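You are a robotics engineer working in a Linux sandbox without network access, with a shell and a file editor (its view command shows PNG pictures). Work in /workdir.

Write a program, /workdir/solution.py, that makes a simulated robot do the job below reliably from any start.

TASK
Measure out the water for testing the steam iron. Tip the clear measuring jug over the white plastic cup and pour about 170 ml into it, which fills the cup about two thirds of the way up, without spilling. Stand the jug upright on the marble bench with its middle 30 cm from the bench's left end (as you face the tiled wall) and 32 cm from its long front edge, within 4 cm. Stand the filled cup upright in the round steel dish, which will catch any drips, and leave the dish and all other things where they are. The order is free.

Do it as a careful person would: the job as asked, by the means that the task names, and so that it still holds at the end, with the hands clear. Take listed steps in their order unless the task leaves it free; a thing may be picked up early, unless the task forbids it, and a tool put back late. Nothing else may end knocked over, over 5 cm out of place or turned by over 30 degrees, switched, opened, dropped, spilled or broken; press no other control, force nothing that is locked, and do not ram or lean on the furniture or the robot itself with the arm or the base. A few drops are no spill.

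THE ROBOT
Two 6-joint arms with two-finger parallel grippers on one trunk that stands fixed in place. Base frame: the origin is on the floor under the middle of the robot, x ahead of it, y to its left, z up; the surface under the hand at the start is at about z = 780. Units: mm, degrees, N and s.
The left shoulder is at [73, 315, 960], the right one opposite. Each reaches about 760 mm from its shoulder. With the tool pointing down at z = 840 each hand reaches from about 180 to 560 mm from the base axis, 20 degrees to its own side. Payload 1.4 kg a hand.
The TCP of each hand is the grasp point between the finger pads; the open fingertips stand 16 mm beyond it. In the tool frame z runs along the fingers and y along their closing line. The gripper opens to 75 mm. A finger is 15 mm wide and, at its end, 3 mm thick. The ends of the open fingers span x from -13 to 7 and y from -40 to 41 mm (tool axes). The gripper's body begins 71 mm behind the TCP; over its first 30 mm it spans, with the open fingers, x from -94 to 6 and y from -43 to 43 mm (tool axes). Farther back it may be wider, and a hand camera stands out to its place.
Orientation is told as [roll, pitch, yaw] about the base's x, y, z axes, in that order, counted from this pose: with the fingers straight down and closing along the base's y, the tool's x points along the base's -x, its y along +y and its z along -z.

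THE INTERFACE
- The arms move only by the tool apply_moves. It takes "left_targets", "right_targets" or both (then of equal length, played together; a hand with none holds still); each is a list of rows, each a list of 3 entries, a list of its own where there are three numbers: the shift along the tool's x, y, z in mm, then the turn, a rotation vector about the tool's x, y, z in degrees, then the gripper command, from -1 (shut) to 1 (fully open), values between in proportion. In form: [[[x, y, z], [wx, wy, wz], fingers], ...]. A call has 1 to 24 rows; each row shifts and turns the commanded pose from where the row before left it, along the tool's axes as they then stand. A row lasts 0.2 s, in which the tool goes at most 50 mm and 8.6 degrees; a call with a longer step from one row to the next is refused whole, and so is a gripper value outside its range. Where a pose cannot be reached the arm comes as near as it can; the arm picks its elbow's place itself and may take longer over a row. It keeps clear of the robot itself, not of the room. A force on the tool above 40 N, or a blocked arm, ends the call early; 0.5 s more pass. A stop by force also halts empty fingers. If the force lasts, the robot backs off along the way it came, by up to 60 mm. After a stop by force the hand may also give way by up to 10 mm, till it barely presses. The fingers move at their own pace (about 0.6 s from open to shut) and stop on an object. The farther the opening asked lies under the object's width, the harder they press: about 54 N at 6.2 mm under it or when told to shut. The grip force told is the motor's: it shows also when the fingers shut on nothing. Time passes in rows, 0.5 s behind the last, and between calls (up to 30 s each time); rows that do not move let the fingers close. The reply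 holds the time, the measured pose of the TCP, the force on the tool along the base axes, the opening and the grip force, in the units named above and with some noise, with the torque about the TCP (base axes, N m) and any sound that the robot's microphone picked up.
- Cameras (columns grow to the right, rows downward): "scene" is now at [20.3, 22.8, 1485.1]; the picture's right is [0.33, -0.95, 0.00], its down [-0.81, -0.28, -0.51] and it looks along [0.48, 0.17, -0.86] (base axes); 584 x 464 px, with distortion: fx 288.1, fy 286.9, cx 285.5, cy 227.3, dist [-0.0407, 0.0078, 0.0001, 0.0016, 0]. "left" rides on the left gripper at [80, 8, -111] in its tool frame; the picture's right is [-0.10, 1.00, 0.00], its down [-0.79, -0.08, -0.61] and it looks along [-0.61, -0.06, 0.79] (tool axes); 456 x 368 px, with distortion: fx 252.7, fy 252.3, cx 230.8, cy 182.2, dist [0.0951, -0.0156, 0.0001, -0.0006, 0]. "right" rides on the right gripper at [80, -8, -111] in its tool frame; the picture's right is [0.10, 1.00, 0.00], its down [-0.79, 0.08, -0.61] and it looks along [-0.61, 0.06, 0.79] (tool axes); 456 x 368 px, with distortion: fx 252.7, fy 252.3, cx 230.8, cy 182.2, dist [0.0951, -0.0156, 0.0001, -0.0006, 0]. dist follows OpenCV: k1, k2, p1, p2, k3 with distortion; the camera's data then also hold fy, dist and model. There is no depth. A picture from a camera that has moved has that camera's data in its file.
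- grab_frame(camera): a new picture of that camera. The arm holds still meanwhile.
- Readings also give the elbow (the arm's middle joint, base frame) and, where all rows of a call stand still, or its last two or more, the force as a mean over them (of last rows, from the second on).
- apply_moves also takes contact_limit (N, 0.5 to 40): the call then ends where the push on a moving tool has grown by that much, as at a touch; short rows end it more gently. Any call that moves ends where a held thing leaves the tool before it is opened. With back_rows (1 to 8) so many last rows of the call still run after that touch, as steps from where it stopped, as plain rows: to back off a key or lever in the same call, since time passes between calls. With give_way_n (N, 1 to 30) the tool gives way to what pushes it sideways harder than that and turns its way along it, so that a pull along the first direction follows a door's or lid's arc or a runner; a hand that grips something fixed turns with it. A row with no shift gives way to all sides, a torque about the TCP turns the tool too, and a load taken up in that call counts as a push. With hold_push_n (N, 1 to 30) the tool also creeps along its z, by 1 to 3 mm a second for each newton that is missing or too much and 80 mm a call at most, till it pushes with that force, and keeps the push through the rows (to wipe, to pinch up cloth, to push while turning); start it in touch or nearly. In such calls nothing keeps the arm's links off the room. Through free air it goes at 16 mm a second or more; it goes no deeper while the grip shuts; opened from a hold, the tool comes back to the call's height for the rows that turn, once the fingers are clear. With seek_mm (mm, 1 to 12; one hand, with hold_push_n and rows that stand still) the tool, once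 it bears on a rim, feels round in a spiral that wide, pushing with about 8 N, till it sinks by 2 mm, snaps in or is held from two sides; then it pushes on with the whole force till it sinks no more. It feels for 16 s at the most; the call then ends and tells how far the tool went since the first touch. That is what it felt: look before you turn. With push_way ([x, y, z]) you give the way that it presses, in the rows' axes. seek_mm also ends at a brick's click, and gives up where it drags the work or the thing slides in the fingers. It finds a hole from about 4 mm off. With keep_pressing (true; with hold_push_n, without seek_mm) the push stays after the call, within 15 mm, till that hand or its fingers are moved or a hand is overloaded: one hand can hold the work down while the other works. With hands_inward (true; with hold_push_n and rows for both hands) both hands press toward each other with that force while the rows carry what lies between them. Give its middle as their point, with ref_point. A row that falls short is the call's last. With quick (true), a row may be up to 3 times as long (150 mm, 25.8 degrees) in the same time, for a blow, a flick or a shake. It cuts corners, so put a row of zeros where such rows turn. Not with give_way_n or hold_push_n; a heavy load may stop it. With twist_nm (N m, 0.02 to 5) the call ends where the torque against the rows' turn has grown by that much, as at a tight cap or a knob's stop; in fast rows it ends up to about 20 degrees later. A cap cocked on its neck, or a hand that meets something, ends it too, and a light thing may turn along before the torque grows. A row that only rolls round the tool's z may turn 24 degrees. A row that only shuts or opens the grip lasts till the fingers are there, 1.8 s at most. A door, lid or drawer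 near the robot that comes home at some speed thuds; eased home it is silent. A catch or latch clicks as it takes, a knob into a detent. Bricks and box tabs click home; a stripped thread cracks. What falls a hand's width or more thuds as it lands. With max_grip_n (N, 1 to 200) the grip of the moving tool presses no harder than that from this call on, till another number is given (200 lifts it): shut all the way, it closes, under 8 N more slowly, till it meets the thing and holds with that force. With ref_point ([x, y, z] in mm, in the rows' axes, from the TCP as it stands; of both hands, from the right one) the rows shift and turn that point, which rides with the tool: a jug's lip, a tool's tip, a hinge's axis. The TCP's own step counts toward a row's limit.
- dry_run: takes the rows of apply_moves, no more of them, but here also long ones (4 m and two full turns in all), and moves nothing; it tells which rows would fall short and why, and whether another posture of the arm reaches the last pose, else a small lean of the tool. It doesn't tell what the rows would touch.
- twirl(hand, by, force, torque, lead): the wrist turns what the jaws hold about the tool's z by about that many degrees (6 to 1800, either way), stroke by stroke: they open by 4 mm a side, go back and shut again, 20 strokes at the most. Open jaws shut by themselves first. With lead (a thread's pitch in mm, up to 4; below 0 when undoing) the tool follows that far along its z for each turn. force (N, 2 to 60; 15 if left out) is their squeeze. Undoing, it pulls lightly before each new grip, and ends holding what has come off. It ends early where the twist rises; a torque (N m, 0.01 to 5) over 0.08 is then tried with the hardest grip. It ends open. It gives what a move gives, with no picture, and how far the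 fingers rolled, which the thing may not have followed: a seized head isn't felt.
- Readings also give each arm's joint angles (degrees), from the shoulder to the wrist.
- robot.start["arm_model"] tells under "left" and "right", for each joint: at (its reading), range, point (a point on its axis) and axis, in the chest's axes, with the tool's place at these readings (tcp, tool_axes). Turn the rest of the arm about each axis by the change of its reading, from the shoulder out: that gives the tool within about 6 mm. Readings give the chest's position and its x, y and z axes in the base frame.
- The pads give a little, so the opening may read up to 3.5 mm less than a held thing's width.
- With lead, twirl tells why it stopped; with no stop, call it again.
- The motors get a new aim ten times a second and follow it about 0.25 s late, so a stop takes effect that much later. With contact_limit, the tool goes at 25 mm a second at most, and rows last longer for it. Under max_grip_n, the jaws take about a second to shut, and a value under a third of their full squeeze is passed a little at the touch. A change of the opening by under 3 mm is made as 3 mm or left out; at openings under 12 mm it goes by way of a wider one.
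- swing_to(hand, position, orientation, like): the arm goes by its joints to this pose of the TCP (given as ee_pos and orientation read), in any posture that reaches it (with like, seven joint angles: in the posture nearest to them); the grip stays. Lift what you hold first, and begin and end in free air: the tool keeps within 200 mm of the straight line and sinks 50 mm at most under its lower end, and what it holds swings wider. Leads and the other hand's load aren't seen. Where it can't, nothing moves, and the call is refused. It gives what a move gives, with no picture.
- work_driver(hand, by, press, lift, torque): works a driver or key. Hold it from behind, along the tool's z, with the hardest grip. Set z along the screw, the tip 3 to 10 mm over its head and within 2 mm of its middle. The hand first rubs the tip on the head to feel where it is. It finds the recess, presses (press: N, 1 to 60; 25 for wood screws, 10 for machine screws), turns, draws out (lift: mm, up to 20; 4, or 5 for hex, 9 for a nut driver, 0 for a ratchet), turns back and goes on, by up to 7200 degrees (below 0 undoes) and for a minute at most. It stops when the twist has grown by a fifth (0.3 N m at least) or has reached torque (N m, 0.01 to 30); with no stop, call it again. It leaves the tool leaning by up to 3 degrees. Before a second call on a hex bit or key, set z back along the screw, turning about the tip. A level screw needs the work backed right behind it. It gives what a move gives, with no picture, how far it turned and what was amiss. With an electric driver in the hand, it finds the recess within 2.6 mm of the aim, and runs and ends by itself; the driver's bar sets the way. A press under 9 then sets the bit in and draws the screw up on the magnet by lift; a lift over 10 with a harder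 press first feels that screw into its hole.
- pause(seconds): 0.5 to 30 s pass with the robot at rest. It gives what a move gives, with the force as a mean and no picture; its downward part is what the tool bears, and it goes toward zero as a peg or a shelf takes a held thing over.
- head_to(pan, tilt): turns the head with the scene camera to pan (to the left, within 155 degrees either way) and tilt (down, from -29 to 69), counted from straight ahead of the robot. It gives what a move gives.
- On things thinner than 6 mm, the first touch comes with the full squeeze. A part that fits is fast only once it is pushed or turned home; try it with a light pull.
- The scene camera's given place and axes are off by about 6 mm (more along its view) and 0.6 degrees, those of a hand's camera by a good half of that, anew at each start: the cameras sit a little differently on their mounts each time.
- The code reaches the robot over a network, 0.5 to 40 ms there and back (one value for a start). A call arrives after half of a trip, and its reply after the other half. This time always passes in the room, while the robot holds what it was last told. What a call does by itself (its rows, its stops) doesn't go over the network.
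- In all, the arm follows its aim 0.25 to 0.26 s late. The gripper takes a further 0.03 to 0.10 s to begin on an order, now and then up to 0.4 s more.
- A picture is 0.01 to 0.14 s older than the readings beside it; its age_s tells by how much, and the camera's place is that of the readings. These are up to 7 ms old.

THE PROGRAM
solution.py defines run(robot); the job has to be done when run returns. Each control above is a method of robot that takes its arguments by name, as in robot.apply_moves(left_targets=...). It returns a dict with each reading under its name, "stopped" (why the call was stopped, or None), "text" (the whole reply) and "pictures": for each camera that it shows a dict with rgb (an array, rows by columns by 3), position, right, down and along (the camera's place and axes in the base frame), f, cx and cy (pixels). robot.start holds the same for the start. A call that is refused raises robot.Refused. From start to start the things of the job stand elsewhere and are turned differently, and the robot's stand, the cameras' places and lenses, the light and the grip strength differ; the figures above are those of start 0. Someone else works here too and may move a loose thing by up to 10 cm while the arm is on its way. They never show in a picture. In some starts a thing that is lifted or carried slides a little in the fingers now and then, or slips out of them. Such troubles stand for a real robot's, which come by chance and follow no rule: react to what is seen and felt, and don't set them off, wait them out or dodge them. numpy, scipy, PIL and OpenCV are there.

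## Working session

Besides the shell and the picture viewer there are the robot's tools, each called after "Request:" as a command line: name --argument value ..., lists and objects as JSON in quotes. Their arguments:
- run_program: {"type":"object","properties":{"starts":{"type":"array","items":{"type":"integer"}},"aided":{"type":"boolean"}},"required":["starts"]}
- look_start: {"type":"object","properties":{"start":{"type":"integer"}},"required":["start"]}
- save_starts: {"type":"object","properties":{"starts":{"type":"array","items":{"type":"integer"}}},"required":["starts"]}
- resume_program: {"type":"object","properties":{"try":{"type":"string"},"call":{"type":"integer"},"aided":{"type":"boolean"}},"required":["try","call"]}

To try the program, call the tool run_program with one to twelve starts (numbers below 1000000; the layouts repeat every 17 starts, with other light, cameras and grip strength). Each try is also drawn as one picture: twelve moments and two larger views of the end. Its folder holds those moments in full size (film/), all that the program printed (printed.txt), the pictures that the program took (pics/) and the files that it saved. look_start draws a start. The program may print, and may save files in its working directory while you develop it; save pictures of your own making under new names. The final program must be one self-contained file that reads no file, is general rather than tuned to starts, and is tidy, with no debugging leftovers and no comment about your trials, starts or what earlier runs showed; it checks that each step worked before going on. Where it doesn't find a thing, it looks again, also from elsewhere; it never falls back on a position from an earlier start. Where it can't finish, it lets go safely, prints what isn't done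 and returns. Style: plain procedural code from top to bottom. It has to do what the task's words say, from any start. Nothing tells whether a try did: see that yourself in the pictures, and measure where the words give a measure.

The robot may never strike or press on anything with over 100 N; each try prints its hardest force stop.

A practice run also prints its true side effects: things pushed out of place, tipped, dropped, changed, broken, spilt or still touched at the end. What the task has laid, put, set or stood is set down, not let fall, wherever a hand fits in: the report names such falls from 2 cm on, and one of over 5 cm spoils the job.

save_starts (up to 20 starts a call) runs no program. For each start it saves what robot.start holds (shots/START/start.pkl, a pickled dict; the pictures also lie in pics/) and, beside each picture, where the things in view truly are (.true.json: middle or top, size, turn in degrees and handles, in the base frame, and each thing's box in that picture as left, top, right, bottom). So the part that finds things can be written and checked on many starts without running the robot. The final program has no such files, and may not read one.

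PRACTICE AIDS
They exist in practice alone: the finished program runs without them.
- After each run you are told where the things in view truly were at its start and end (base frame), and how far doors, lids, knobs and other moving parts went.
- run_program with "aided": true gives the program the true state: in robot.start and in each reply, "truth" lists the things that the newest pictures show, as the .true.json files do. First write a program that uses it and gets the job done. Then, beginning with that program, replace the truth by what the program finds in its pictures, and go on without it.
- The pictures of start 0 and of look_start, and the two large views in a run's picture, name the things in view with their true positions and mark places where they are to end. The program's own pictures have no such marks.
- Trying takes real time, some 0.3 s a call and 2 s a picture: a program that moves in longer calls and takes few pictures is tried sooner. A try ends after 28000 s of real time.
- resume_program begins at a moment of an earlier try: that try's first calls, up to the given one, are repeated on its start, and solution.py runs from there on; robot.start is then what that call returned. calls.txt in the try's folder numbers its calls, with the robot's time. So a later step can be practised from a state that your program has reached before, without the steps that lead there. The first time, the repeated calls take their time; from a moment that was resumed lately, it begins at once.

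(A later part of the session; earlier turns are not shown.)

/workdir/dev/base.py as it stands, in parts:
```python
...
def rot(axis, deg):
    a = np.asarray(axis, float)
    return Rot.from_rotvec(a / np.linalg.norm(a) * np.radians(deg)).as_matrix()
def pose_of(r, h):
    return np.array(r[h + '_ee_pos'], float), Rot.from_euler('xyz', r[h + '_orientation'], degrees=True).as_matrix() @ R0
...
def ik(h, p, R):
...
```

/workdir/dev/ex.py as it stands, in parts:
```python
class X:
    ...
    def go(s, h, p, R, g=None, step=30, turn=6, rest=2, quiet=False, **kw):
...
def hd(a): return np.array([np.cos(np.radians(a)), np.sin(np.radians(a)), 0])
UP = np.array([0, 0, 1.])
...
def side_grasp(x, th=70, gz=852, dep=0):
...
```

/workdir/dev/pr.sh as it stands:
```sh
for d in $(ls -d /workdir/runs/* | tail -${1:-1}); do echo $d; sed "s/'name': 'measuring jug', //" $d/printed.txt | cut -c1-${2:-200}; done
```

```bash
cd /workdir/dev; sh pr.sh 1 200 | head -22
```

```text
/workdir/runs/011_start8
15.4 left at [514.3 334.6 852.2] err [-1.3 -0.7  3. ] [-0.2 -0.4  0. ] w 9.7 55.6 F [-3.9, -0.4, 1.4] [-0.1, -0.08, -0.02] m 32 
lift
20 z 869 pos 69.3 rot 12.7 dq [ 0.2 -3.2 -1.7 -7.4 -0.5 -2.1] F [1.6, -0.1, -10.9] T [0.46, -0.04, 0.0] 
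21 z 871 pos 71.6 rot 13.3 dq [ 0.1 -3.3 -1.8 -7.6 -0.4 -2.8] F [0.9, 0.2, -10.1] T [0.55, -0.05, -0.01] 
22 z 872 pos 75.2 rot 14.1 dq [ 0.  -3.3 -2.  -8.2 -0.6 -2.8] F [1.4, -1.1, -10.0] T [0.6, -0.05, 0.01] 
23 z 872 pos 78.4 rot 14.8 dq [ 0.2 -3.3 -2.  -8.8 -0.9 -2.9] F [0.9, -0.3, -10.8] T [0.63, -0.03, 0.02] 
24 z 874 pos 80.9 rot 15.2 dq [ 0.2 -3.4 -2.3 -8.8 -1.1 -3.1] F [0.8, 0.0, -10.1] T [0.67, 0.04, 0.01] 
25 z 876 pos 82.6 rot 15.5 dq [ 0.2 -3.4 -2.3 -9.2 -1.1 -3.1] F [0.8, -0.5, -11.2] T [0.64, -0.02, 0.01] 
51.3 left at [511.1 342.2 852.2] err [-3.6  7.2  0.2] [0.2 0.1 1.2] w 9.7 55.7 F [-4.8, 2.0, 3.5] [-0.17, -0.17, -0.19] m 32 
lift0
20 z 870 pos 71.4 rot 13.3 dq [-0.3 -3.3 -1.7 -7.8 -0.4 -2.6] F [2.3, 0.2, -11.9] T [0.53, -0.14, 0.01] 
21 z 870 pos 75.2 rot 14.0 dq [-0.2 -3.4 -1.8 -8.2 -0.6 -2.5] F [2.6, 1.4, -10.7] T [0.56, 0.03, 0.01] 
22 z 872 pos 77.2 rot 14.5 dq [-0.3 -3.3 -2.  -8.6 -0.6 -3. ] F [2.5, -0.8, -11.7] T [0.61, -0.06, 0.06] 
23 z 875 pos 78.6 rot 14.8 dq [-0.3 -3.2 -2.1 -8.9 -0.5 -2.9] F [3.2, -0.2, -10.8] T [0.66, 0.01, 0.06] 
24 z 877 pos 81.2 rot 15.3 dq [-0.1 -3.3 -2.3 -8.9 -1.  -3.3] F [0.8, 0.3, -9.5] T [0.72, 0.12, -0.06] 
25 z 868 pos 96.6 rot 18.7 dq [ -0.2  -3.5  -2.6 -11.6  -1.6  -4. ] F [0.0, 0.6, -1.5] T [-0.03, 0.09, -0.06] stopped in row 1 (left hand): the arm was blocked;
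after [502.4, 346.4, 867.5] [16.1, -67.2, -6.0]
74.2 left at [511.6 338.3 853.1] err [-3.1  3.3  1.1] [-0.1 -0.1  0.8] w 9.5 56.5 F [-5.2, 2.3, 1.8] [-0.06, -0.01, -0.1] m 32 
liftfast
0 z 855 pos 18.6 rot 2.8 dq [-0.3 -1.5 -0.5 -0.7 -0.2  0.3] F [1.7, 0.8, -7.0] T [0.18, -0.19, 0.17] 
1 z 862 pos 32.6 rot 5.7 dq [-0.  -1.9 -0.6 -3.  -0.2 -0.8] F [4.4, 1.4, -6.9] T [0.28, 0.07, 0.09] 
```

```bash
cd /workdir/dev; cat > e10.py <<'EOF'
def run(robot):
    x = X(robot); h = 'left'
    G, R, t, head = side_grasp(x)
    def rep(tag):
        q, Q = pose_of(x.r, h); p, R = x.cmd[h]
        dq = ik(h, p, R)[0] - ik(h, q, Q)[0]
        return '%s t%.1f z %.0f pos %.1f rot %.1f dq %s Fz %s %s' % (tag, x.r['clock'], q[2], np.linalg.norm(p - q), np.degrees(Rot.from_matrix(R @ Q.T).magnitude()), dq, x.r[h + '_contact_force'][2], (x.r['stopped'] or '')[:20])
    ax = np.cross(UP, hd(t))
    def lift():
        x.go(h, G + UP * 110 + hd(t) * 25, rot(ax, -6) @ R, step=5, quiet=True)
        print(rep('lift'))
    def recover():
        if x.r['stopped']:
            x.r = robot.pause(seconds=1)
            x.cmd[h] = pose_of(x.r, h)
        x.go(h, G, R, step=5, quiet=True)
        x.go(h, G, R, 0, rest=4, quiet=True)
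        x.cmd[h] = pose_of(x.r, h)
        x.go(h, G, R, quiet=True)
        x.go(h, G, R, -1, rest=5, quiet=True)
    for name, rest in (('pitchstep', 6), ('slowpitch', 6), ('slowpitch', 0), ('up', 6)):
        lift()
        c = x.cmd[h]
        print(name, rest)
        for i in range(1, 9):
            if name == 'pitchstep':
                x.go(h, c[0], rot(ax, -i) @ c[1], turn=8.5, rest=rest, quiet=True); print(rep(i))
                if x.r['stopped']: break
                x.go(h, *c, turn=1, quiet=True)
            elif name == 'up':
                x.go(h, c[0] + UP * 6 * i, c[1], step=50, rest=rest, quiet=True); print(rep(i))
                if x.r['stopped']: break
                x.go(h, *c, step=6, quiet=True)
            else:
                x.go(h, c[0] + UP * 3 * i, rot(ax, -2.5 * i) @ c[1], turn=0.5, rest=rest, quiet=True); print(rep(i))
            if x.r['stopped']: print(rep('back')); break
        recover()
EOF
cat base.py ex.py e10.py > ../solution.py
```

```text
(no output)
```

Request:
run_program --starts '[8]' --aided true

```text
start 8: the program ran to its end; ended at 121 s after 58 calls; force stops 0; side effects: water jug is still touched; picture: runs/012_start8/film.png
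truly, at the start (base frame, mm): measuring jug middle [527.0, 253.0, 852.0], turned 99.0 degrees; plastic cup middle [451.0, -69.0, 830.0], turned -98.0 degrees; marble bench top top [810.0, 10.0, 780.0], turned -90.0 degrees; screw dish top [444.0, -238.0, 794.0], turned -10.0 degrees; steel parts dish middle [444.0, -238.0, 801.0], turned -10.0 degrees
truly, at the end (base frame, mm): measuring jug middle [545.0, 258.0, 852.0], turned 92.0 degrees; plastic cup middle [451.0, -69.0, 830.0], turned -98.0 degrees; marble bench top top [810.0, 10.0, 780.0], turned -90.0 degrees; screw dish top [444.0, -238.0, 794.0], turned -10.0 degrees; steel parts dish middle [444.0, -238.0, 801.0], turned -10.0 degrees
15.4 left at [514.3 334.6 852.2] err [-1.3 -0.7  3. ] [-0.2 -0.4  0. ] w 9.7 55.6 F [-3.9, -0.4, 1.4] [-0.1, -0.08, -0.02] m 32 
lift t21.6 z 892 pos 77.7 rot 14.4 dq [-0.  -3.1 -2.4 -8.2 -1.3 -2.9] Fz -10.7 
pitchstep 6
1 t23.5 z 894 pos 74.5 rot 14.6 dq [-0.  -2.8 -1.6 -9.4 -1.3 -2.8] Fz -8.7 
2 t26.6 z 899 pos 69.3 rot 13.9 dq [-0.1 -2.5 -1.3 -9.3 -1.3 -3. ] Fz -7.5 
3 t30.0 z 902 pos 65.8 rot 13.2 dq [-0.1 -2.2 -1.5 -8.7 -1.4 -3.2] Fz -6.8 
4 t33.6 z 904 pos 63.4 rot 13.2 dq [-0.1 -1.8 -1.2 -9.3 -1.3 -3.3] Fz -5.7 
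5 t37.3 z 907 pos 60.4 rot 12.6 dq [-0.  -1.8 -1.1 -8.8 -1.5 -3.3] Fz -4.1 
6 t41.3 z 906 pos 60.8 rot 12.7 dq [-0.1 -1.7 -1.2 -8.9 -1.5 -3.2] Fz -2.8 
7 t45.5 z 906 pos 61.0 rot 13.1 dq [-0.1 -1.6 -1.  -9.6 -1.4 -3.3] Fz -3.7 
8 t50.5 z 874 pos 98.6 rot 20.5 dq [ -0.2  -2.6  -2.2 -14.3  -2.5  -4.7] Fz -2.3 stopped in row 7 (le
lift t65.1 z 907 pos 60.4 rot 10.6 dq [ 0.3 -2.2 -2.5 -5.4 -0.7 -2. ] Fz -11.4 
slowpitch 6
1 t68.0 z 914 pos 55.8 rot 11.0 dq [ 0.3 -1.9 -1.3 -7.2 -0.6 -2.4] Fz -9.4 
2 t70.9 z 917 pos 54.9 rot 11.0 dq [ 0.2 -1.5 -1.5 -7.4 -0.5 -2.6] Fz -7.3 
3 t74.4 z 885 pos 95.7 rot 20.0 dq [  0.2  -2.1  -2.4 -14.3  -1.5  -4.8] Fz -2.9 stopped in row 12 (l
back t74.4 z 885 pos 95.7 rot 20.0 dq [  0.2  -2.1  -2.4 -14.3  -1.5  -4.8] Fz -2.9 stopped in row 12 (l
lift t89.2 z 906 pos 61.1 rot 10.7 dq [ 0.2 -2.4 -2.6 -5.1 -1.2 -2.3] Fz -10.3 
slowpitch 0
1 t90.9 z 915 pos 54.5 rot 11.0 dq [ 0.1 -1.9 -1.1 -7.3 -0.9 -2.5] Fz -7.4 
2 t93.1 z 887 pos 90.0 rot 18.9 dq [  0.1  -2.5  -1.9 -13.2  -2.1  -4.6] Fz -0.9 stopped in row 6 (le
back t93.1 z 887 pos 90.0 rot 18.9 dq [  0.1  -2.5  -1.9 -13.2  -2.1  -4.6] Fz -0.9 stopped in row 6 (le
lift t108.5 z 897 pos 71.9 rot 12.3 dq [ 0.1 -2.8 -3.2 -5.9 -0.8 -2.2] Fz -11.8 
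up 6
1 t110.4 z 902 pos 72.7 rot 12.4 dq [ 0.1 -2.7 -3.4 -5.9 -0.7 -2.2] Fz -11.3 
back t112.1 z 883 pos 90.4 rot 17.3 dq [  0.   -2.3  -3.2 -11.   -1.6  -3.3] Fz -2.0 stopped in row 3 (le
```

```bash
cd /workdir/dev; sh pr.sh 1 200 | head -18
```

```text
/workdir/runs/012_start8
15.4 left at [514.3 334.6 852.2] err [-1.3 -0.7  3. ] [-0.2 -0.4  0. ] w 9.7 55.6 F [-3.9, -0.4, 1.4] [-0.1, -0.08, -0.02] m 32 
lift t21.6 z 892 pos 77.7 rot 14.4 dq [-0.  -3.1 -2.4 -8.2 -1.3 -2.9] Fz -10.7 
pitchstep 6
1 t23.5 z 894 pos 74.5 rot 14.6 dq [-0.  -2.8 -1.6 -9.4 -1.3 -2.8] Fz -8.7 
2 t26.6 z 899 pos 69.3 rot 13.9 dq [-0.1 -2.5 -1.3 -9.3 -1.3 -3. ] Fz -7.5 
3 t30.0 z 902 pos 65.8 rot 13.2 dq [-0.1 -2.2 -1.5 -8.7 -1.4 -3.2] Fz -6.8 
4 t33.6 z 904 pos 63.4 rot 13.2 dq [-0.1 -1.8 -1.2 -9.3 -1.3 -3.3] Fz -5.7 
5 t37.3 z 907 pos 60.4 rot 12.6 dq [-0.  -1.8 -1.1 -8.8 -1.5 -3.3] Fz -4.1 
6 t41.3 z 906 pos 60.8 rot 12.7 dq [-0.1 -1.7 -1.2 -8.9 -1.5 -3.2] Fz -2.8 
7 t45.5 z 906 pos 61.0 rot 13.1 dq [-0.1 -1.6 -1.  -9.6 -1.4 -3.3] Fz -3.7 
8 t50.5 z 874 pos 98.6 rot 20.5 dq [ -0.2  -2.6  -2.2 -14.3  -2.5  -4.7] Fz -2.3 stopped in row 7 (le
lift t65.1 z 907 pos 60.4 rot 10.6 dq [ 0.3 -2.2 -2.5 -5.4 -0.7 -2. ] Fz -11.4 
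slowpitch 6
1 t68.0 z 914 pos 55.8 rot 11.0 dq [ 0.3 -1.9 -1.3 -7.2 -0.6 -2.4] Fz -9.4 
2 t70.9 z 917 pos 54.9 rot 11.0 dq [ 0.2 -1.5 -1.5 -7.4 -0.5 -2.6] Fz -7.3 
3 t74.4 z 885 pos 95.7 rot 20.0 dq [  0.2  -2.1  -2.4 -14.3  -1.5  -4.8] Fz -2.9 stopped in row 12 (l
back t74.4 z 885 pos 95.7 rot 20.0 dq [  0.2  -2.1  -2.4 -14.3  -1.5  -4.8] Fz -2.9 stopped in row 12 (l
```

```bash
cd /workdir/dev; cat > e11.py <<'EOF'
def run(robot):
    x = X(robot); h = 'left'
    G, R, t, head = side_grasp(x)
    ax = np.cross(UP, hd(t))
    def lift():
        x.go(h, G + UP * 100 + hd(t) * 25, rot(ax, -9) @ R, step=5, quiet=True)
    def recover():
        if x.r['stopped']:
            x.r = robot.pause(seconds=1)
            x.cmd[h] = pose_of(x.r, h)
        x.go(h, G, R, step=5, quiet=True)
        x.go(h, G, R, 0, rest=4, quiet=True)
        x.cmd[h] = pose_of(x.r, h)
        x.go(h, G, R, quiet=True)
        x.go(h, G, R, -1, rest=5, quiet=True)
    I = np.eye(3)
    tests = [('still', 0 * UP, I), ('z1', UP, I), ('z3', UP * 3, I), ('z8', UP * 8, I), ('z20', UP * 20, I), ('side3', ax * 3, I), ('side20', ax * 20, I), ('fwd3', hd(t) * 3, I), ('fwd20', hd(t) * 20, I), ('roll1', 0 * UP, rot(hd(t), 1)), ('roll4', 0 * UP, rot(hd(t), 4))]
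    for name, dp, dR in tests:
        lift()
        c = x.cmd[h]; out = []
        if x.r['stopped']: print('lift blocked'); recover(); continue
        for i in range(10):
            q0, Q0 = pose_of(x.r, h)
            if i % 2 == 0: x.go(h, c[0] + dp, dR @ c[1], step=5, turn=1, rest=1, quiet=True)
            else: x.go(h, *c, step=5, turn=1, rest=1, quiet=True)
            q, Q = pose_of(x.r, h)
            if x.r['stopped']: out.append('BLOCK'); break
            out.append('%.1f/%.1f/e%.0f/F%.0f' % (np.linalg.norm(q - q0), np.degrees(Rot.from_matrix(Q @ Q0.T).magnitude()), np.linalg.norm(x.cmd[h][0] - q), np.linalg.norm(x.r['left_contact_force'])))
        print(name, ' '.join(out))
        recover()
EOF
cat base.py ex.py e11.py > ../solution.py
```

```text
(no output)
```

Request:
run_program --starts '[8]' --aided true

```text
start 8: the program ran to its end; ended at 315 s after 173 calls; force stops 0; side effects: water jug is still touched; picture: runs/013_start8/film.png
truly, at the start (base frame, mm): measuring jug middle [527.0, 253.0, 852.0], turned 99.0 degrees; plastic cup middle [451.0, -69.0, 830.0], turned -98.0 degrees; marble bench top top [810.0, 10.0, 780.0], turned -90.0 degrees; screw dish top [444.0, -238.0, 794.0], turned -10.0 degrees; steel parts dish middle [444.0, -238.0, 801.0], turned -10.0 degrees
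truly, at the end (base frame, mm): measuring jug middle [525.0, 254.0, 852.0], turned 93.0 degrees; plastic cup middle [451.0, -69.0, 830.0], turned -98.0 degrees; marble bench top top [810.0, 10.0, 780.0], turned -90.0 degrees; screw dish top [444.0, -238.0, 794.0], turned -10.0 degrees; steel parts dish middle [444.0, -238.0, 801.0], turned -10.0 degrees
15.2 left at [514.2 334.5 852.1] err [-1.2 -1.3  2.6] [-0.3 -0.6 -0.1] w 9.5 56.7 F [-4.2, -1.2, 0.8] [-0.06, -0.2, -0.06] m 31 
still 0.1/0.0/e79/F10 0.1/0.0/e78/F11 0.1/0.0/e78/F10 0.2/0.0/e78/F12 0.1/0.1/e78/F11 0.2/0.0/e78/F11 0.1/0.1/e78/F11 0.1/0.0/e78/F11 0.1/0.1/e78/F10 0.1/0.0/e78/F11
z1 1.3/0.1/e81/F10 0.1/0.0/e80/F12 0.6/0.0/e80/F12 0.5/0.0/e79/F10 0.3/0.0/e80/F11 0.0/0.0/e79/F11 0.3/0.1/e80/F11 0.1/0.0/e79/F11 0.2/0.1/e80/F11 0.1/0.0/e79/F9
z3 3.0/0.1/e82/F11 0.4/0.1/e80/F9 0.4/0.2/e83/F11 0.4/0.1/e80/F9 0.5/0.1/e82/F12 0.2/0.0/e80/F9 0.4/0.0/e82/F11 0.5/0.1/e80/F9 0.5/0.0/e82/F11 0.4/0.1/e79/F8
z8 8.5/0.1/e84/F11 2.1/0.6/e75/F4 2.4/0.6/e84/F11 2.5/0.6/e75/F5 2.4/0.7/e85/F11 3.6/1.0/e74/F5 2.9/0.9/e84/F11 1.5/0.6/e75/F6 1.1/0.5/e83/F11 2.1/0.6/e74/F5
z20 19.1/0.3/e88/F11 6.8/1.0/e73/F5 6.1/1.2/e88/F11 6.0/1.1/e74/F4 6.5/1.1/e89/F11 7.0/1.1/e73/F4 6.3/1.0/e88/F11 6.9/1.1/e74/F4 7.5/1.2/e89/F12 7.0/1.2/e74/F5
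side3 2.3/0.2/e88/F11 0.9/0.0/e88/F11 1.7/0.2/e88/F10 1.1/0.2/e88/F11 1.2/0.2/e88/F11 1.6/0.1/e87/F11 1.9/0.1/e87/F11 1.6/0.2/e87/F12 1.7/0.2/e87/F11 1.8/0.1/e87/F10
side20 19.0/0.8/e87/F11 18.0/1.4/e87/F10 17.9/1.3/e86/F11 17.8/1.3/e86/F9 18.0/1.3/e86/F10 17.1/1.3/e86/F10 17.5/1.3/e86/F10 18.2/1.4/e86/F9 17.9/1.3/e85/F11 17.5/1.3/e85/F10
fwd3 5.2/0.4/e81/F9 0.4/0.0/e80/F10 0.5/0.0/e81/F9 0.3/0.0/e79/F11 0.2/0.0/e80/F10 0.2/0.0/e79/F10 0.6/0.1/e80/F9 0.4/0.0/e79/F10 0.3/0.0/e80/F9 0.4/0.0/e79/F10
fwd20 23.9/1.5/e74/F9 19.0/1.5/e79/F10 18.5/1.4/e74/F8 18.0/1.3/e78/F14 17.7/1.3/e74/F8 17.3/1.3/e79/F10 17.9/1.3/e74/F7 17.9/1.4/e78/F11 18.1/1.3/e74/F8 18.5/1.3/e79/F11
roll1 1.3/1.1/e81/F12 0.7/0.2/e81/F10 0.8/0.4/e81/F8 0.6/0.3/e81/F11 0.2/0.4/e81/F10 0.3/0.3/e81/F10 0.7/0.3/e81/F10 0.6/0.2/e81/F11 0.6/0.5/e81/F9 1.0/0.6/e81/F10
roll4 1.7/3.4/e81/F11 1.6/2.5/e80/F10 0.6/3.1/e79/F10 1.3/3.3/e80/F9 1.5/3.1/e79/F9 0.2/2.8/e79/F9 0.7/3.1/e79/F10 1.0/2.9/e79/F10 0.9/2.6/e78/F11 1.2/3.0/e77/F13
```

```bash
cd /workdir/dev; cat > e12.py <<'EOF'
def run(robot):
    x = X(robot); h = 'left'
    G, R, t, head = side_grasp(x)
    ax = np.cross(UP, hd(t))
    def rep(tag):
        q, Q = pose_of(x.r, h); p, R = x.cmd[h]
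        dq = ik(h, p, R)[0] - ik(h, q, Q)[0]
        return '%s z %.0f pos %.1f rot %.1f dq %s F %s %s' % (tag, q[2], np.linalg.norm(p - q), np.degrees(Rot.from_matrix(R @ Q.T).magnitude()), dq, x.r[h + '_contact_force'], (x.r['stopped'] or '')[:20])
    c = (G + UP * 100 + hd(t) * 25, rot(ax, -5) @ R)
    x.go(h, *c, step=5, quiet=True); out = [rep('lift')]
    for i in range(1, 26):
        if x.r['stopped']: break
        x.go(h, c[0] + UP * i * .8, rot(ax, -0.8 * i) @ c[1], quiet=True); out.append(rep(i))
    print(out[0]); print('\n'.join(out[-4:]))
    print(' '.join(o.split('[')[1].split()[3] for o in out))
EOF
cat base.py ex.py e12.py > ../solution.py
```

```text
(no output)
```

Request:
run_program --starts '[8,25,5,2]' --aided true

```text
start 8: the program ran to its end; ended at 30 s after 17 calls; force stops 0; side effects: water jug is still touched; picture: runs/014_start8/film.png
truly, at the start (base frame, mm): measuring jug middle [527.0, 253.0, 852.0], turned 99.0 degrees; plastic cup middle [451.0, -69.0, 830.0], turned -98.0 degrees; marble bench top top [810.0, 10.0, 780.0], turned -90.0 degrees; screw dish top [444.0, -238.0, 794.0], turned -10.0 degrees; steel parts dish middle [444.0, -238.0, 801.0], turned -10.0 degrees
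truly, at the end (base frame, mm): measuring jug middle [511.0, 269.0, 862.0], turned 99.0 degrees; plastic cup middle [451.0, -69.0, 830.0], turned -98.0 degrees; marble bench top top [810.0, 10.0, 780.0], turned -90.0 degrees; screw dish top [444.0, -238.0, 794.0], turned -10.0 degrees; steel parts dish middle [444.0, -238.0, 801.0], turned -10.0 degrees
15.4 left at [514.3 334.7 851.3] err [-0.8 -0.5  3.2] [-0.2 -0.3 -0. ] w 9.7 56.1 F [-4.7, 0.2, 1.3] [-0.1, -0.14, -0.1] m 32 
lift z 883 pos 77.6 rot 14.0 dq [-0.1 -3.  -2.8 -7.5 -1.  -2.8] F [0.8, -0.9, -10.4] 
5 z 893 pos 69.9 rot 14.0 dq [ 0.  -2.3 -1.5 -9.4 -1.6 -2.9] F [1.8, 0.2, -7.1] 
6 z 893 pos 70.4 rot 14.2 dq [-0.  -2.1 -1.6 -9.7 -1.5 -2.9] F [1.3, 0.1, -7.2] 
7 z 896 pos 68.5 rot 13.7 dq [-0.  -2.  -1.7 -9.2 -1.5 -2.8] F [0.8, -0.5, -5.3] 
8 z 872 pos 96.9 rot 20.0 dq [ -0.1  -2.7  -2.1 -14.1  -2.4  -4.3] F [0.3, 0.6, -3.2] stopped in row 3 (le
-7.5 -8.3 -8.8 -9. -8.8 -9.4 -9.7 -9.2 -14.1

start 25: the program ran to its end; ended at 35 s after 21 calls; force stops 0; side effects: water jug is still touched; picture: runs/014_start25/film.png
truly, at the start (base frame, mm): measuring jug middle [527.0, 253.0, 852.0], turned 99.0 degrees; plastic cup middle [451.0, -69.0, 830.0], turned -98.0 degrees; marble bench top top [810.0, 10.0, 780.0], turned -90.0 degrees; screw dish top [444.0, -238.0, 794.0], turned -10.0 degrees; steel parts dish middle [444.0, -238.0, 801.0], turned -10.0 degrees
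truly, at the end (base frame, mm): measuring jug middle [518.0, 270.0, 859.0], turned 96.0 degrees; plastic cup middle [451.0, -69.0, 830.0], turned -98.0 degrees; marble bench top top [810.0, 10.0, 780.0], turned -90.0 degrees; screw dish top [444.0, -238.0, 794.0], turned -10.0 degrees; steel parts dish middle [444.0, -238.0, 801.0], turned -10.0 degrees
18.9 left at [514.9 334.1 851.5] err [-1.7 -0.8  2. ] [-0.5 -0.4 -0. ] w 9.4 56.7 F [-4.6, -0.2, 1.7] [-0.05, -0.1, 0.0] m 32 
lift z 885 pos 74.0 rot 12.8 dq [ 0.1 -3.3 -2.7 -6.3 -1.2 -2.1] F [0.1, 0.0, -11.6] 
6 z 893 pos 69.9 rot 14.1 dq [-0.  -2.3 -1.4 -9.6 -1.3 -3. ] F [2.5, 0.3, -7.3] 
7 z 893 pos 70.6 rot 14.3 dq [-0.1 -2.2 -1.6 -9.7 -1.2 -3.2] F [2.0, -0.4, -7.3] 
8 z 897 pos 67.3 rot 13.8 dq [-0.1 -1.9 -1.4 -9.6 -1.5 -3.1] F [0.7, 0.0, -5.0] 
9 z 883 pos 84.3 rot 17.1 dq [ -0.1  -2.5  -1.9 -11.7  -2.1  -3.6] F [0.6, 0.5, -1.3] stopped in row 3 (le
-6.3 -7.8 -8.1 -8.6 -8.6 -9.1 -9.6 -9.7 -9.6 -11.7

start 5: the program ran to its end; ended at 52 s after 35 calls; force stops 0; side effects: water jug is still touched; picture: runs/014_start5/film.png
truly, at the start (base frame, mm): measuring jug middle [535.0, 290.0, 852.0], turned -82.0 degrees; plastic cup middle [482.0, 39.0, 830.0], turned 11.0 degrees; marble bench top top [710.0, 110.0, 780.0], turned -90.0 degrees; screw dish top [393.0, -173.0, 794.0], turned -89.0 degrees; steel parts dish middle [393.0, -173.0, 801.0], turned -89.0 degrees
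truly, at the end (base frame, mm): measuring jug middle [550.0, 291.0, 906.0], turned -84.0 degrees; plastic cup middle [482.0, 39.0, 830.0], turned 11.0 degrees; marble bench top top [710.0, 110.0, 780.0], turned -90.0 degrees; screw dish top [393.0, -173.0, 794.0], turned -89.0 degrees; steel parts dish middle [393.0, -173.0, 801.0], turned -89.0 degrees; large fibre router front antenna middle [914.0, -29.0, 838.0], turned to 4.4 degrees (shut 4.0, open 95.0)
truly, parts that move: large fibre router front antenna turns from 4 (shut) to 95 (open) degrees: 4.4 at the start, 4.4 to 4.4 on the way, 4.4 at the end
18.3 left at [547.  209.6 853.8] err [-0.8  0.7  4.9] [ 0.9 -0.2 -0.3] w 9.6 58.9 F [-2.5, 0.4, 3.7] [0.19, 0.24, 0.13] m 41 
lift z 888 pos 68.9 rot 11.3 dq [ 0.2 -3.1 -2.  -6.7  2.6  3.7] F [0.1, 0.1, -11.9] 
22 z 914 pos 56.8 rot 10.8 dq [-0.3 -1.3 -1.3 -9.2  1.7  4.7] F [0.6, 0.1, -4.8] 
23 z 914 pos 57.6 rot 10.9 dq [-0.3 -1.4 -1.3 -9.2  1.8  4.6] F [0.5, -0.1, -4.4] 
24 z 914 pos 59.0 rot 11.0 dq [-0.3 -1.5 -1.6 -8.9  1.8  4.3] F [0.9, -0.2, -4.7] 
25 z 915 pos 58.6 rot 10.9 dq [-0.1 -1.5 -1.4 -9.1  0.9  4.4] F [0.0, 0.2, -5.3] 
-6.7 -7.2 -7.8 -7.9 -7.4 -7.5 -7.9 -8. -7.9 -8.8 -7.9 -8.1 -8.5 -8.3 -8.4 -8.7 -9.2 -8.9 -9.1 -8.9 -8.5 -9.5 -9.2 -9.2 -8.9 -9.1

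start 2: the program ran to its end; ended at 47 s after 32 calls; force stops 0; side effects: water jug is still touched; picture: runs/014_start2/film.png
truly, at the start (base frame, mm): measuring jug middle [471.0, 197.0, 852.0], turned 102.0 degrees; plastic cup middle [566.0, -99.0, 830.0], turned 93.0 degrees; marble bench top top [778.0, 226.0, 780.0], turned -45.0 degrees; screw dish top [762.0, -167.0, 794.0], turned -18.0 degrees; steel parts dish middle [762.0, -167.0, 801.0], turned -18.0 degrees
truly, at the end (base frame, mm): measuring jug middle [466.0, 219.0, 867.0], turned 102.0 degrees; plastic cup middle [566.0, -99.0, 830.0], turned 93.0 degrees; marble bench top top [778.0, 226.0, 780.0], turned -45.0 degrees; screw dish top [762.0, -167.0, 794.0], turned -18.0 degrees; steel parts dish middle [762.0, -167.0, 801.0], turned -18.0 degrees
15.5 left at [457.5 272.5 855.8] err [ 1.8 -4.5  5.1] [-1.7 -1.3  0.1] w 9.7 54.1 F [-0.5, 0.4, 1.2] [-0.26, -0.08, 0.02] m 21 
lift z 886 pos 75.2 rot 15.3 dq [ 0.4 -3.  -2.7 -8.6 -0.3 -2.5] F [-0.6, -0.3, -10.7] 
20 z 902 pos 69.8 rot 16.2 dq [  0.   -1.9  -1.9 -10.9  -0.   -3.2] F [0.4, 0.1, -4.3] 
21 z 903 pos 69.8 rot 16.5 dq [ -0.   -1.6  -1.6 -11.9  -0.1  -2.9] F [0.8, 0.3, -3.1] 
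22 z 903 pos 70.1 rot 16.4 dq [  0.   -1.7  -1.7 -11.8  -0.   -2.7] F [-0.1, 0.0, -4.5] 
23 z 886 pos 90.2 rot 21.3 dq [ -0.2  -2.5  -2.  -15.   -0.4  -3.8] F [1.2, 0.7, -0.6] stopped in row 3 (le
-8.6 -9.2 -10.1 -10. -10. -10.1 -10.1 -10.1 -10.9 -11.1 -10.9 -11.6 -11.4 -10.6 -11.2 -10.5 -11.1 -11.3 -11. -10.9 -10.9 -11.9 -11.8 -15.
```

```bash
cd /workdir; ls dev runs; cat dev/base.py; cat dev/ex.py
```

```text
dev:
base.py
e1.py
e10.py
e11.py
e12.py
e2.py
e3.py
e4.py
e5.py
e6.py
e7.py
e8.py
e9.py
ex.py
mont.py
pr.sh

runs:
002_start13
003_start4
004_start16
005_start16
006_start3
007_start0
007_start16
008_start5
008_start8
009_start8
010_start8
011_start8
012_start8
013_start8
014_start2
014_start25
014_start5
014_start8
import numpy as np, cv2, pickle, time
from scipy.spatial.transform import Rotation as Rot
np.set_printoptions(precision=1, suppress=True, linewidth=200)
R0 = np.diag([-1., 1., -1.])
def rot(axis, deg):
    a = np.asarray(axis, float)
    return Rot.from_rotvec(a / np.linalg.norm(a) * np.radians(deg)).as_matrix()
def pose_of(r, h):
    return np.array(r[h + '_ee_pos'], float), Rot.from_euler('xyz', r[h + '_orientation'], degrees=True).as_matrix() @ R0
def rpy(R):
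    return Rot.from_matrix(R @ R0).as_euler('xyz', degrees=True)
def toolR(yaw, tilt):
    return rot([0, 0, 1], yaw) @ rot([0, 1, 0], -tilt) @ R0
def rows_to(p0, Ra, p1, Rb, g, step=30., turn=6.):
    rv = Rot.from_matrix(Ra.T @ Rb).as_rotvec()
    n = max(1, int(np.ceil(max(np.linalg.norm(p1 - p0) / step, np.degrees(np.linalg.norm(rv)) / turn))))
    out = []
    R = Ra
    dR = Rot.from_rotvec(rv / n).as_matrix()
    for i in range(n):
        out.append([list(map(float, R.T @ (p1 - p0) / n)), list(map(float, np.degrees(rv / n))), g])
        R = R @ dR
    return out

# ---- kinematics (right-arm sign conventions, both arms) ----
L1, L2, L3, L4, OFF = 264.0, 252.2, 74.0, 166.3, 43.8
BASE = {'left': np.array([60., 300., 960.]), 'right': np.array([60., -300., 960.])}
def ik(h, p, R):
    z, x = R[:, 2], R[:, 0]
    W = p - L4 * z - OFF * x - BASE[h]
    az = np.arctan2(W[1], W[0])
    er = np.array([np.cos(az), np.sin(az), 0]); et = np.array([-np.sin(az), np.cos(az), 0])
    q5 = np.degrees(np.arcsin(np.clip(z @ et, -1, 1)))
    pitch = np.arctan2(-z[2], z @ er)
    r = np.hypot(W[0], W[1]) - 20 - L3 * np.cos(pitch); zz = W[2] + L3 * np.sin(pitch)
    d = np.hypot(r, zz)
    stretch = L1 + L2 - d
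    dd = np.clip(d, 30, L1 + L2 - 1e-6)
    a1 = np.arctan2(zz, r) + np.arccos((L1**2 + dd**2 - L2**2) / (2 * L1 * dd))
    bend = np.pi - np.arccos((L1**2 + L2**2 - dd**2) / (2 * L1 * L2))
    q2 = 90 - np.degrees(a1); q3 = np.degrees(bend) + 13.8
    q4 = np.degrees(pitch + a1 - bend) - 13.8
    x0 = -(np.sin(pitch) * er + np.cos(pitch) * np.array([0, 0, 1.]))
    q6 = np.degrees(np.arctan2(np.cross(x0, x) @ z, x0 @ x))
    return np.array([np.degrees(az), q2, q3, q4, q5, q6]), stretch
def margin(h, p, R):
    q, s = ik(h, p, R)
    return min(s, 175 - q[2], 88 - abs(q[3]), 88 - abs(q[4]), 118 - abs(q[5]), q[1] + 88, 118 - q[1])

class X:
    def __init__(s, robot):
        s.robot = robot; s.r = robot.start
        s.cmd = {h: pose_of(s.r, h) for h in ('left', 'right')}
        s.g = {'left': 1, 'right': 1}
        s.log = []
        s.tr = {t['name']: t for t in s.r.get('truth', [])}
    def go(s, h, p, R, g=None, step=30, turn=6, rest=2, quiet=False, **kw):
        if g is not None: s.g[h] = g
        g = s.g[h]
        p = np.array(p, float)
        rows = rows_to(*s.cmd[h], p, R, g, step, turn) + [[[0, 0, 0], [0, 0, 0], g]] * rest
        for i in range(0, len(rows), 24):
            r = s.r = s.robot.apply_moves(**{h + '_targets': rows[i:i + 24]}, **kw)
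            if r['stopped']: break
        s.cmd[h] = (p, R)
        q, Q = pose_of(r, h)
        if not quiet: print(r['clock'], h, 'at', q, 'err', q - p, np.degrees(Rot.from_matrix(Q @ R.T).as_rotvec()), 'w', r[h + '_width'], r[h + '_gripper_force'], 'F', r[h + '_contact_force'], r[h + '_torque'], 'm %.0f' % margin(h, p, R), r['stopped'] or '')
        return r
    def grip(s, h, g, **kw):
        return s.go(h, *s.cmd[h], g, rest=4, **kw)
    def grab(s, c, show=()):
        g = s.robot.grab_frame(camera=c)
        s.log.append(dict(pic=g['pictures'][c], cam=c, r={k: v for k, v in s.r.items() if k != 'pictures'}, truth=g.get('truth')))
        for t in g.get('truth', []):
            s.tr[t['name']] = t
            if any(k in t['name'] for k in show): print('   #', len(s.log) - 1, {k: v for k, v in t.items() if k not in ('box', 'size')})
        return g['pictures'][c]
    def look(s, h, cam, tgt, off=18, grab=True):
        d = np.array(tgt, float) - cam
        yaw = np.degrees(np.arctan2(d[1], d[0]))
        tilt = np.degrees(np.arctan2(np.hypot(d[0], d[1]), -d[2])) - off
        R = toolR(yaw, tilt)
        p = np.array(cam) - R @ np.array([80, 8 if h == 'left' else -8, -111.])
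        s.go(h, p, R)
        if grab: s.grab(h)
    def save(s):
        pickle.dump(s.log, open('log.pkl', 'wb'))
def hd(a): return np.array([np.cos(np.radians(a)), np.sin(np.radians(a)), 0])
UP = np.array([0, 0, 1.])
def servo(x, h, p, R, n=3, tol=2.5, step=8, turn=2, quiet=False, **kw):
    p = np.array(p, float)
    for i in range(n):
        q, Q = pose_of(x.r, h)
        dR = R @ Q.T
        if i and np.linalg.norm(p - q) < tol and Rot.from_matrix(dR).magnitude() < 0.012: break
        cp, cR = x.cmd[h]
        x.go(h, cp + p - q, dR @ cR, step=step, turn=turn, quiet=True, **kw)
    q, Q = pose_of(x.r, h); r = x.r
    if not quiet: print(r['clock'], h, 'at', q, 'err', q - p, np.degrees(Rot.from_matrix(Q @ R.T).as_rotvec()), 'bias', x.cmd[h][0] - q, np.degrees(Rot.from_matrix(x.cmd[h][1] @ Q.T).as_rotvec()), 'w', r[h + '_width'], 'F', r[h + '_contact_force'], 'm %.0f' % margin(h, *x.cmd[h]), r['stopped'] or '')
def wrap(a): return (a + 180) % 360 - 180
def side_grasp(x, th=70, gz=852, dep=0):
    for h in ('left', 'right'):
        p, R = x.cmd[h]
        x.go(h, p + [0, 0, 100], R, quiet=True)
    J = x.tr['measuring jug']; H = np.array(J['handles'][0]); head = J['yaw'] + 180
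    d = H - BASE['left']; az = np.degrees(np.arctan2(d[1], d[0]))
    s = 1 if wrap(head - az) > 0 else -1
    t = head - 90 * s
    R = toolR(t, th)
    G = H + UP * (gz - 860) - hd(head) * 2 + hd(t) * dep
    g = 38 / 37.5 - 1
    x.go('left', G - hd(t) * 100 + UP * 150, toolR(t, 30), quiet=True)
    x.go('left', G - hd(t) * 80, R, quiet=True)
    x.go('left', G - hd(t) * 50, R, g, quiet=True)
    servo(x, 'left', G - hd(t) * 40, R, quiet=True)
    servo(x, 'left', G, R, n=2, step=4, quiet=True)
    x.go('left', *x.cmd['left'], -1, rest=5)
    return G, R, t, head
```

View /workdir/start0/pics/000_scene.png

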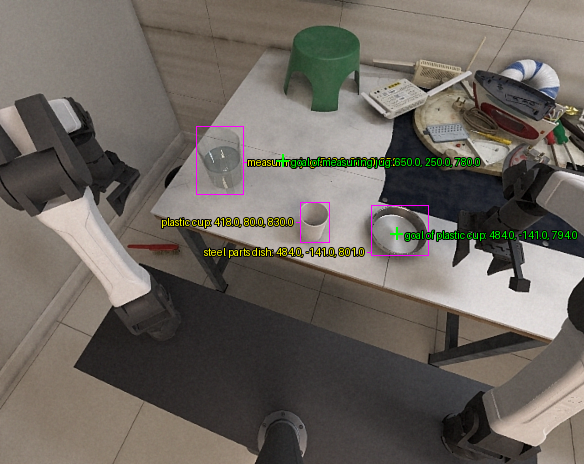

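```bash
cd /workdir; cat dev/e12.py; cat runs/014_start8/printed.txt | cut -c1-260; cat runs/014_start2/printed.txt | cut -c1-260
```

```text
def run(robot):
    x = X(robot); h = 'left'
    G, R, t, head = side_grasp(x)
    ax = np.cross(UP, hd(t))
    def rep(tag):
        q, Q = pose_of(x.r, h); p, R = x.cmd[h]
        dq = ik(h, p, R)[0] - ik(h, q, Q)[0]
        return '%s z %.0f pos %.1f rot %.1f dq %s F %s %s' % (tag, q[2], np.linalg.norm(p - q), np.degrees(Rot.from_matrix(R @ Q.T).magnitude()), dq, x.r[h + '_contact_force'], (x.r['stopped'] or '')[:20])
    c = (G + UP * 100 + hd(t) * 25, rot(ax, -5) @ R)
    x.go(h, *c, step=5, quiet=True); out = [rep('lift')]
    for i in range(1, 26):
        if x.r['stopped']: break
        x.go(h, c[0] + UP * i * .8, rot(ax, -0.8 * i) @ c[1], quiet=True); out.append(rep(i))
    print(out[0]); print('\n'.join(out[-4:]))
    print(' '.join(o.split('[')[1].split()[3] for o in out))
15.4 left at [514.3 334.7 851.3] err [-0.8 -0.5  3.2] [-0.2 -0.3 -0. ] w 9.7 56.1 F [-4.7, 0.2, 1.3] [-0.1, -0.14, -0.1] m 32 
lift z 883 pos 77.6 rot 14.0 dq [-0.1 -3.  -2.8 -7.5 -1.  -2.8] F [0.8, -0.9, -10.4] 
5 z 893 pos 69.9 rot 14.0 dq [ 0.  -2.3 -1.5 -9.4 -1.6 -2.9] F [1.8, 0.2, -7.1] 
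6 z 893 pos 70.4 rot 14.2 dq [-0.  -2.1 -1.6 -9.7 -1.5 -2.9] F [1.3, 0.1, -7.2] 
7 z 896 pos 68.5 rot 13.7 dq [-0.  -2.  -1.7 -9.2 -1.5 -2.8] F [0.8, -0.5, -5.3] 
8 z 872 pos 96.9 rot 20.0 dq [ -0.1  -2.7  -2.1 -14.1  -2.4  -4.3] F [0.3, 0.6, -3.2] stopped in row 3 (le
-7.5 -8.3 -8.8 -9. -8.8 -9.4 -9.7 -9.2 -14.1
15.5 left at [457.5 272.5 855.8] err [ 1.8 -4.5  5.1] [-1.7 -1.3  0.1] w 9.7 54.1 F [-0.5, 0.4, 1.2] [-0.26, -0.08, 0.02] m 21 
lift z 886 pos 75.2 rot 15.3 dq [ 0.4 -3.  -2.7 -8.6 -0.3 -2.5] F [-0.6, -0.3, -10.7] 
20 z 902 pos 69.8 rot 16.2 dq [  0.   -1.9  -1.9 -10.9  -0.   -3.2] F [0.4, 0.1, -4.3] 
21 z 903 pos 69.8 rot 16.5 dq [ -0.   -1.6  -1.6 -11.9  -0.1  -2.9] F [0.8, 0.3, -3.1] 
22 z 903 pos 70.1 rot 16.4 dq [  0.   -1.7  -1.7 -11.8  -0.   -2.7] F [-0.1, 0.0, -4.5] 
23 z 886 pos 90.2 rot 21.3 dq [ -0.2  -2.5  -2.  -15.   -0.4  -3.8] F [1.2, 0.7, -0.6] stopped in row 3 (le
-8.6 -9.2 -10.1 -10. -10. -10.1 -10.1 -10.1 -10.9 -11.1 -10.9 -11.6 -11.4 -10.6 -11.2 -10.5 -11.1 -11.3 -11. -10.9 -10.9 -11.9 -11.8 -15.
```

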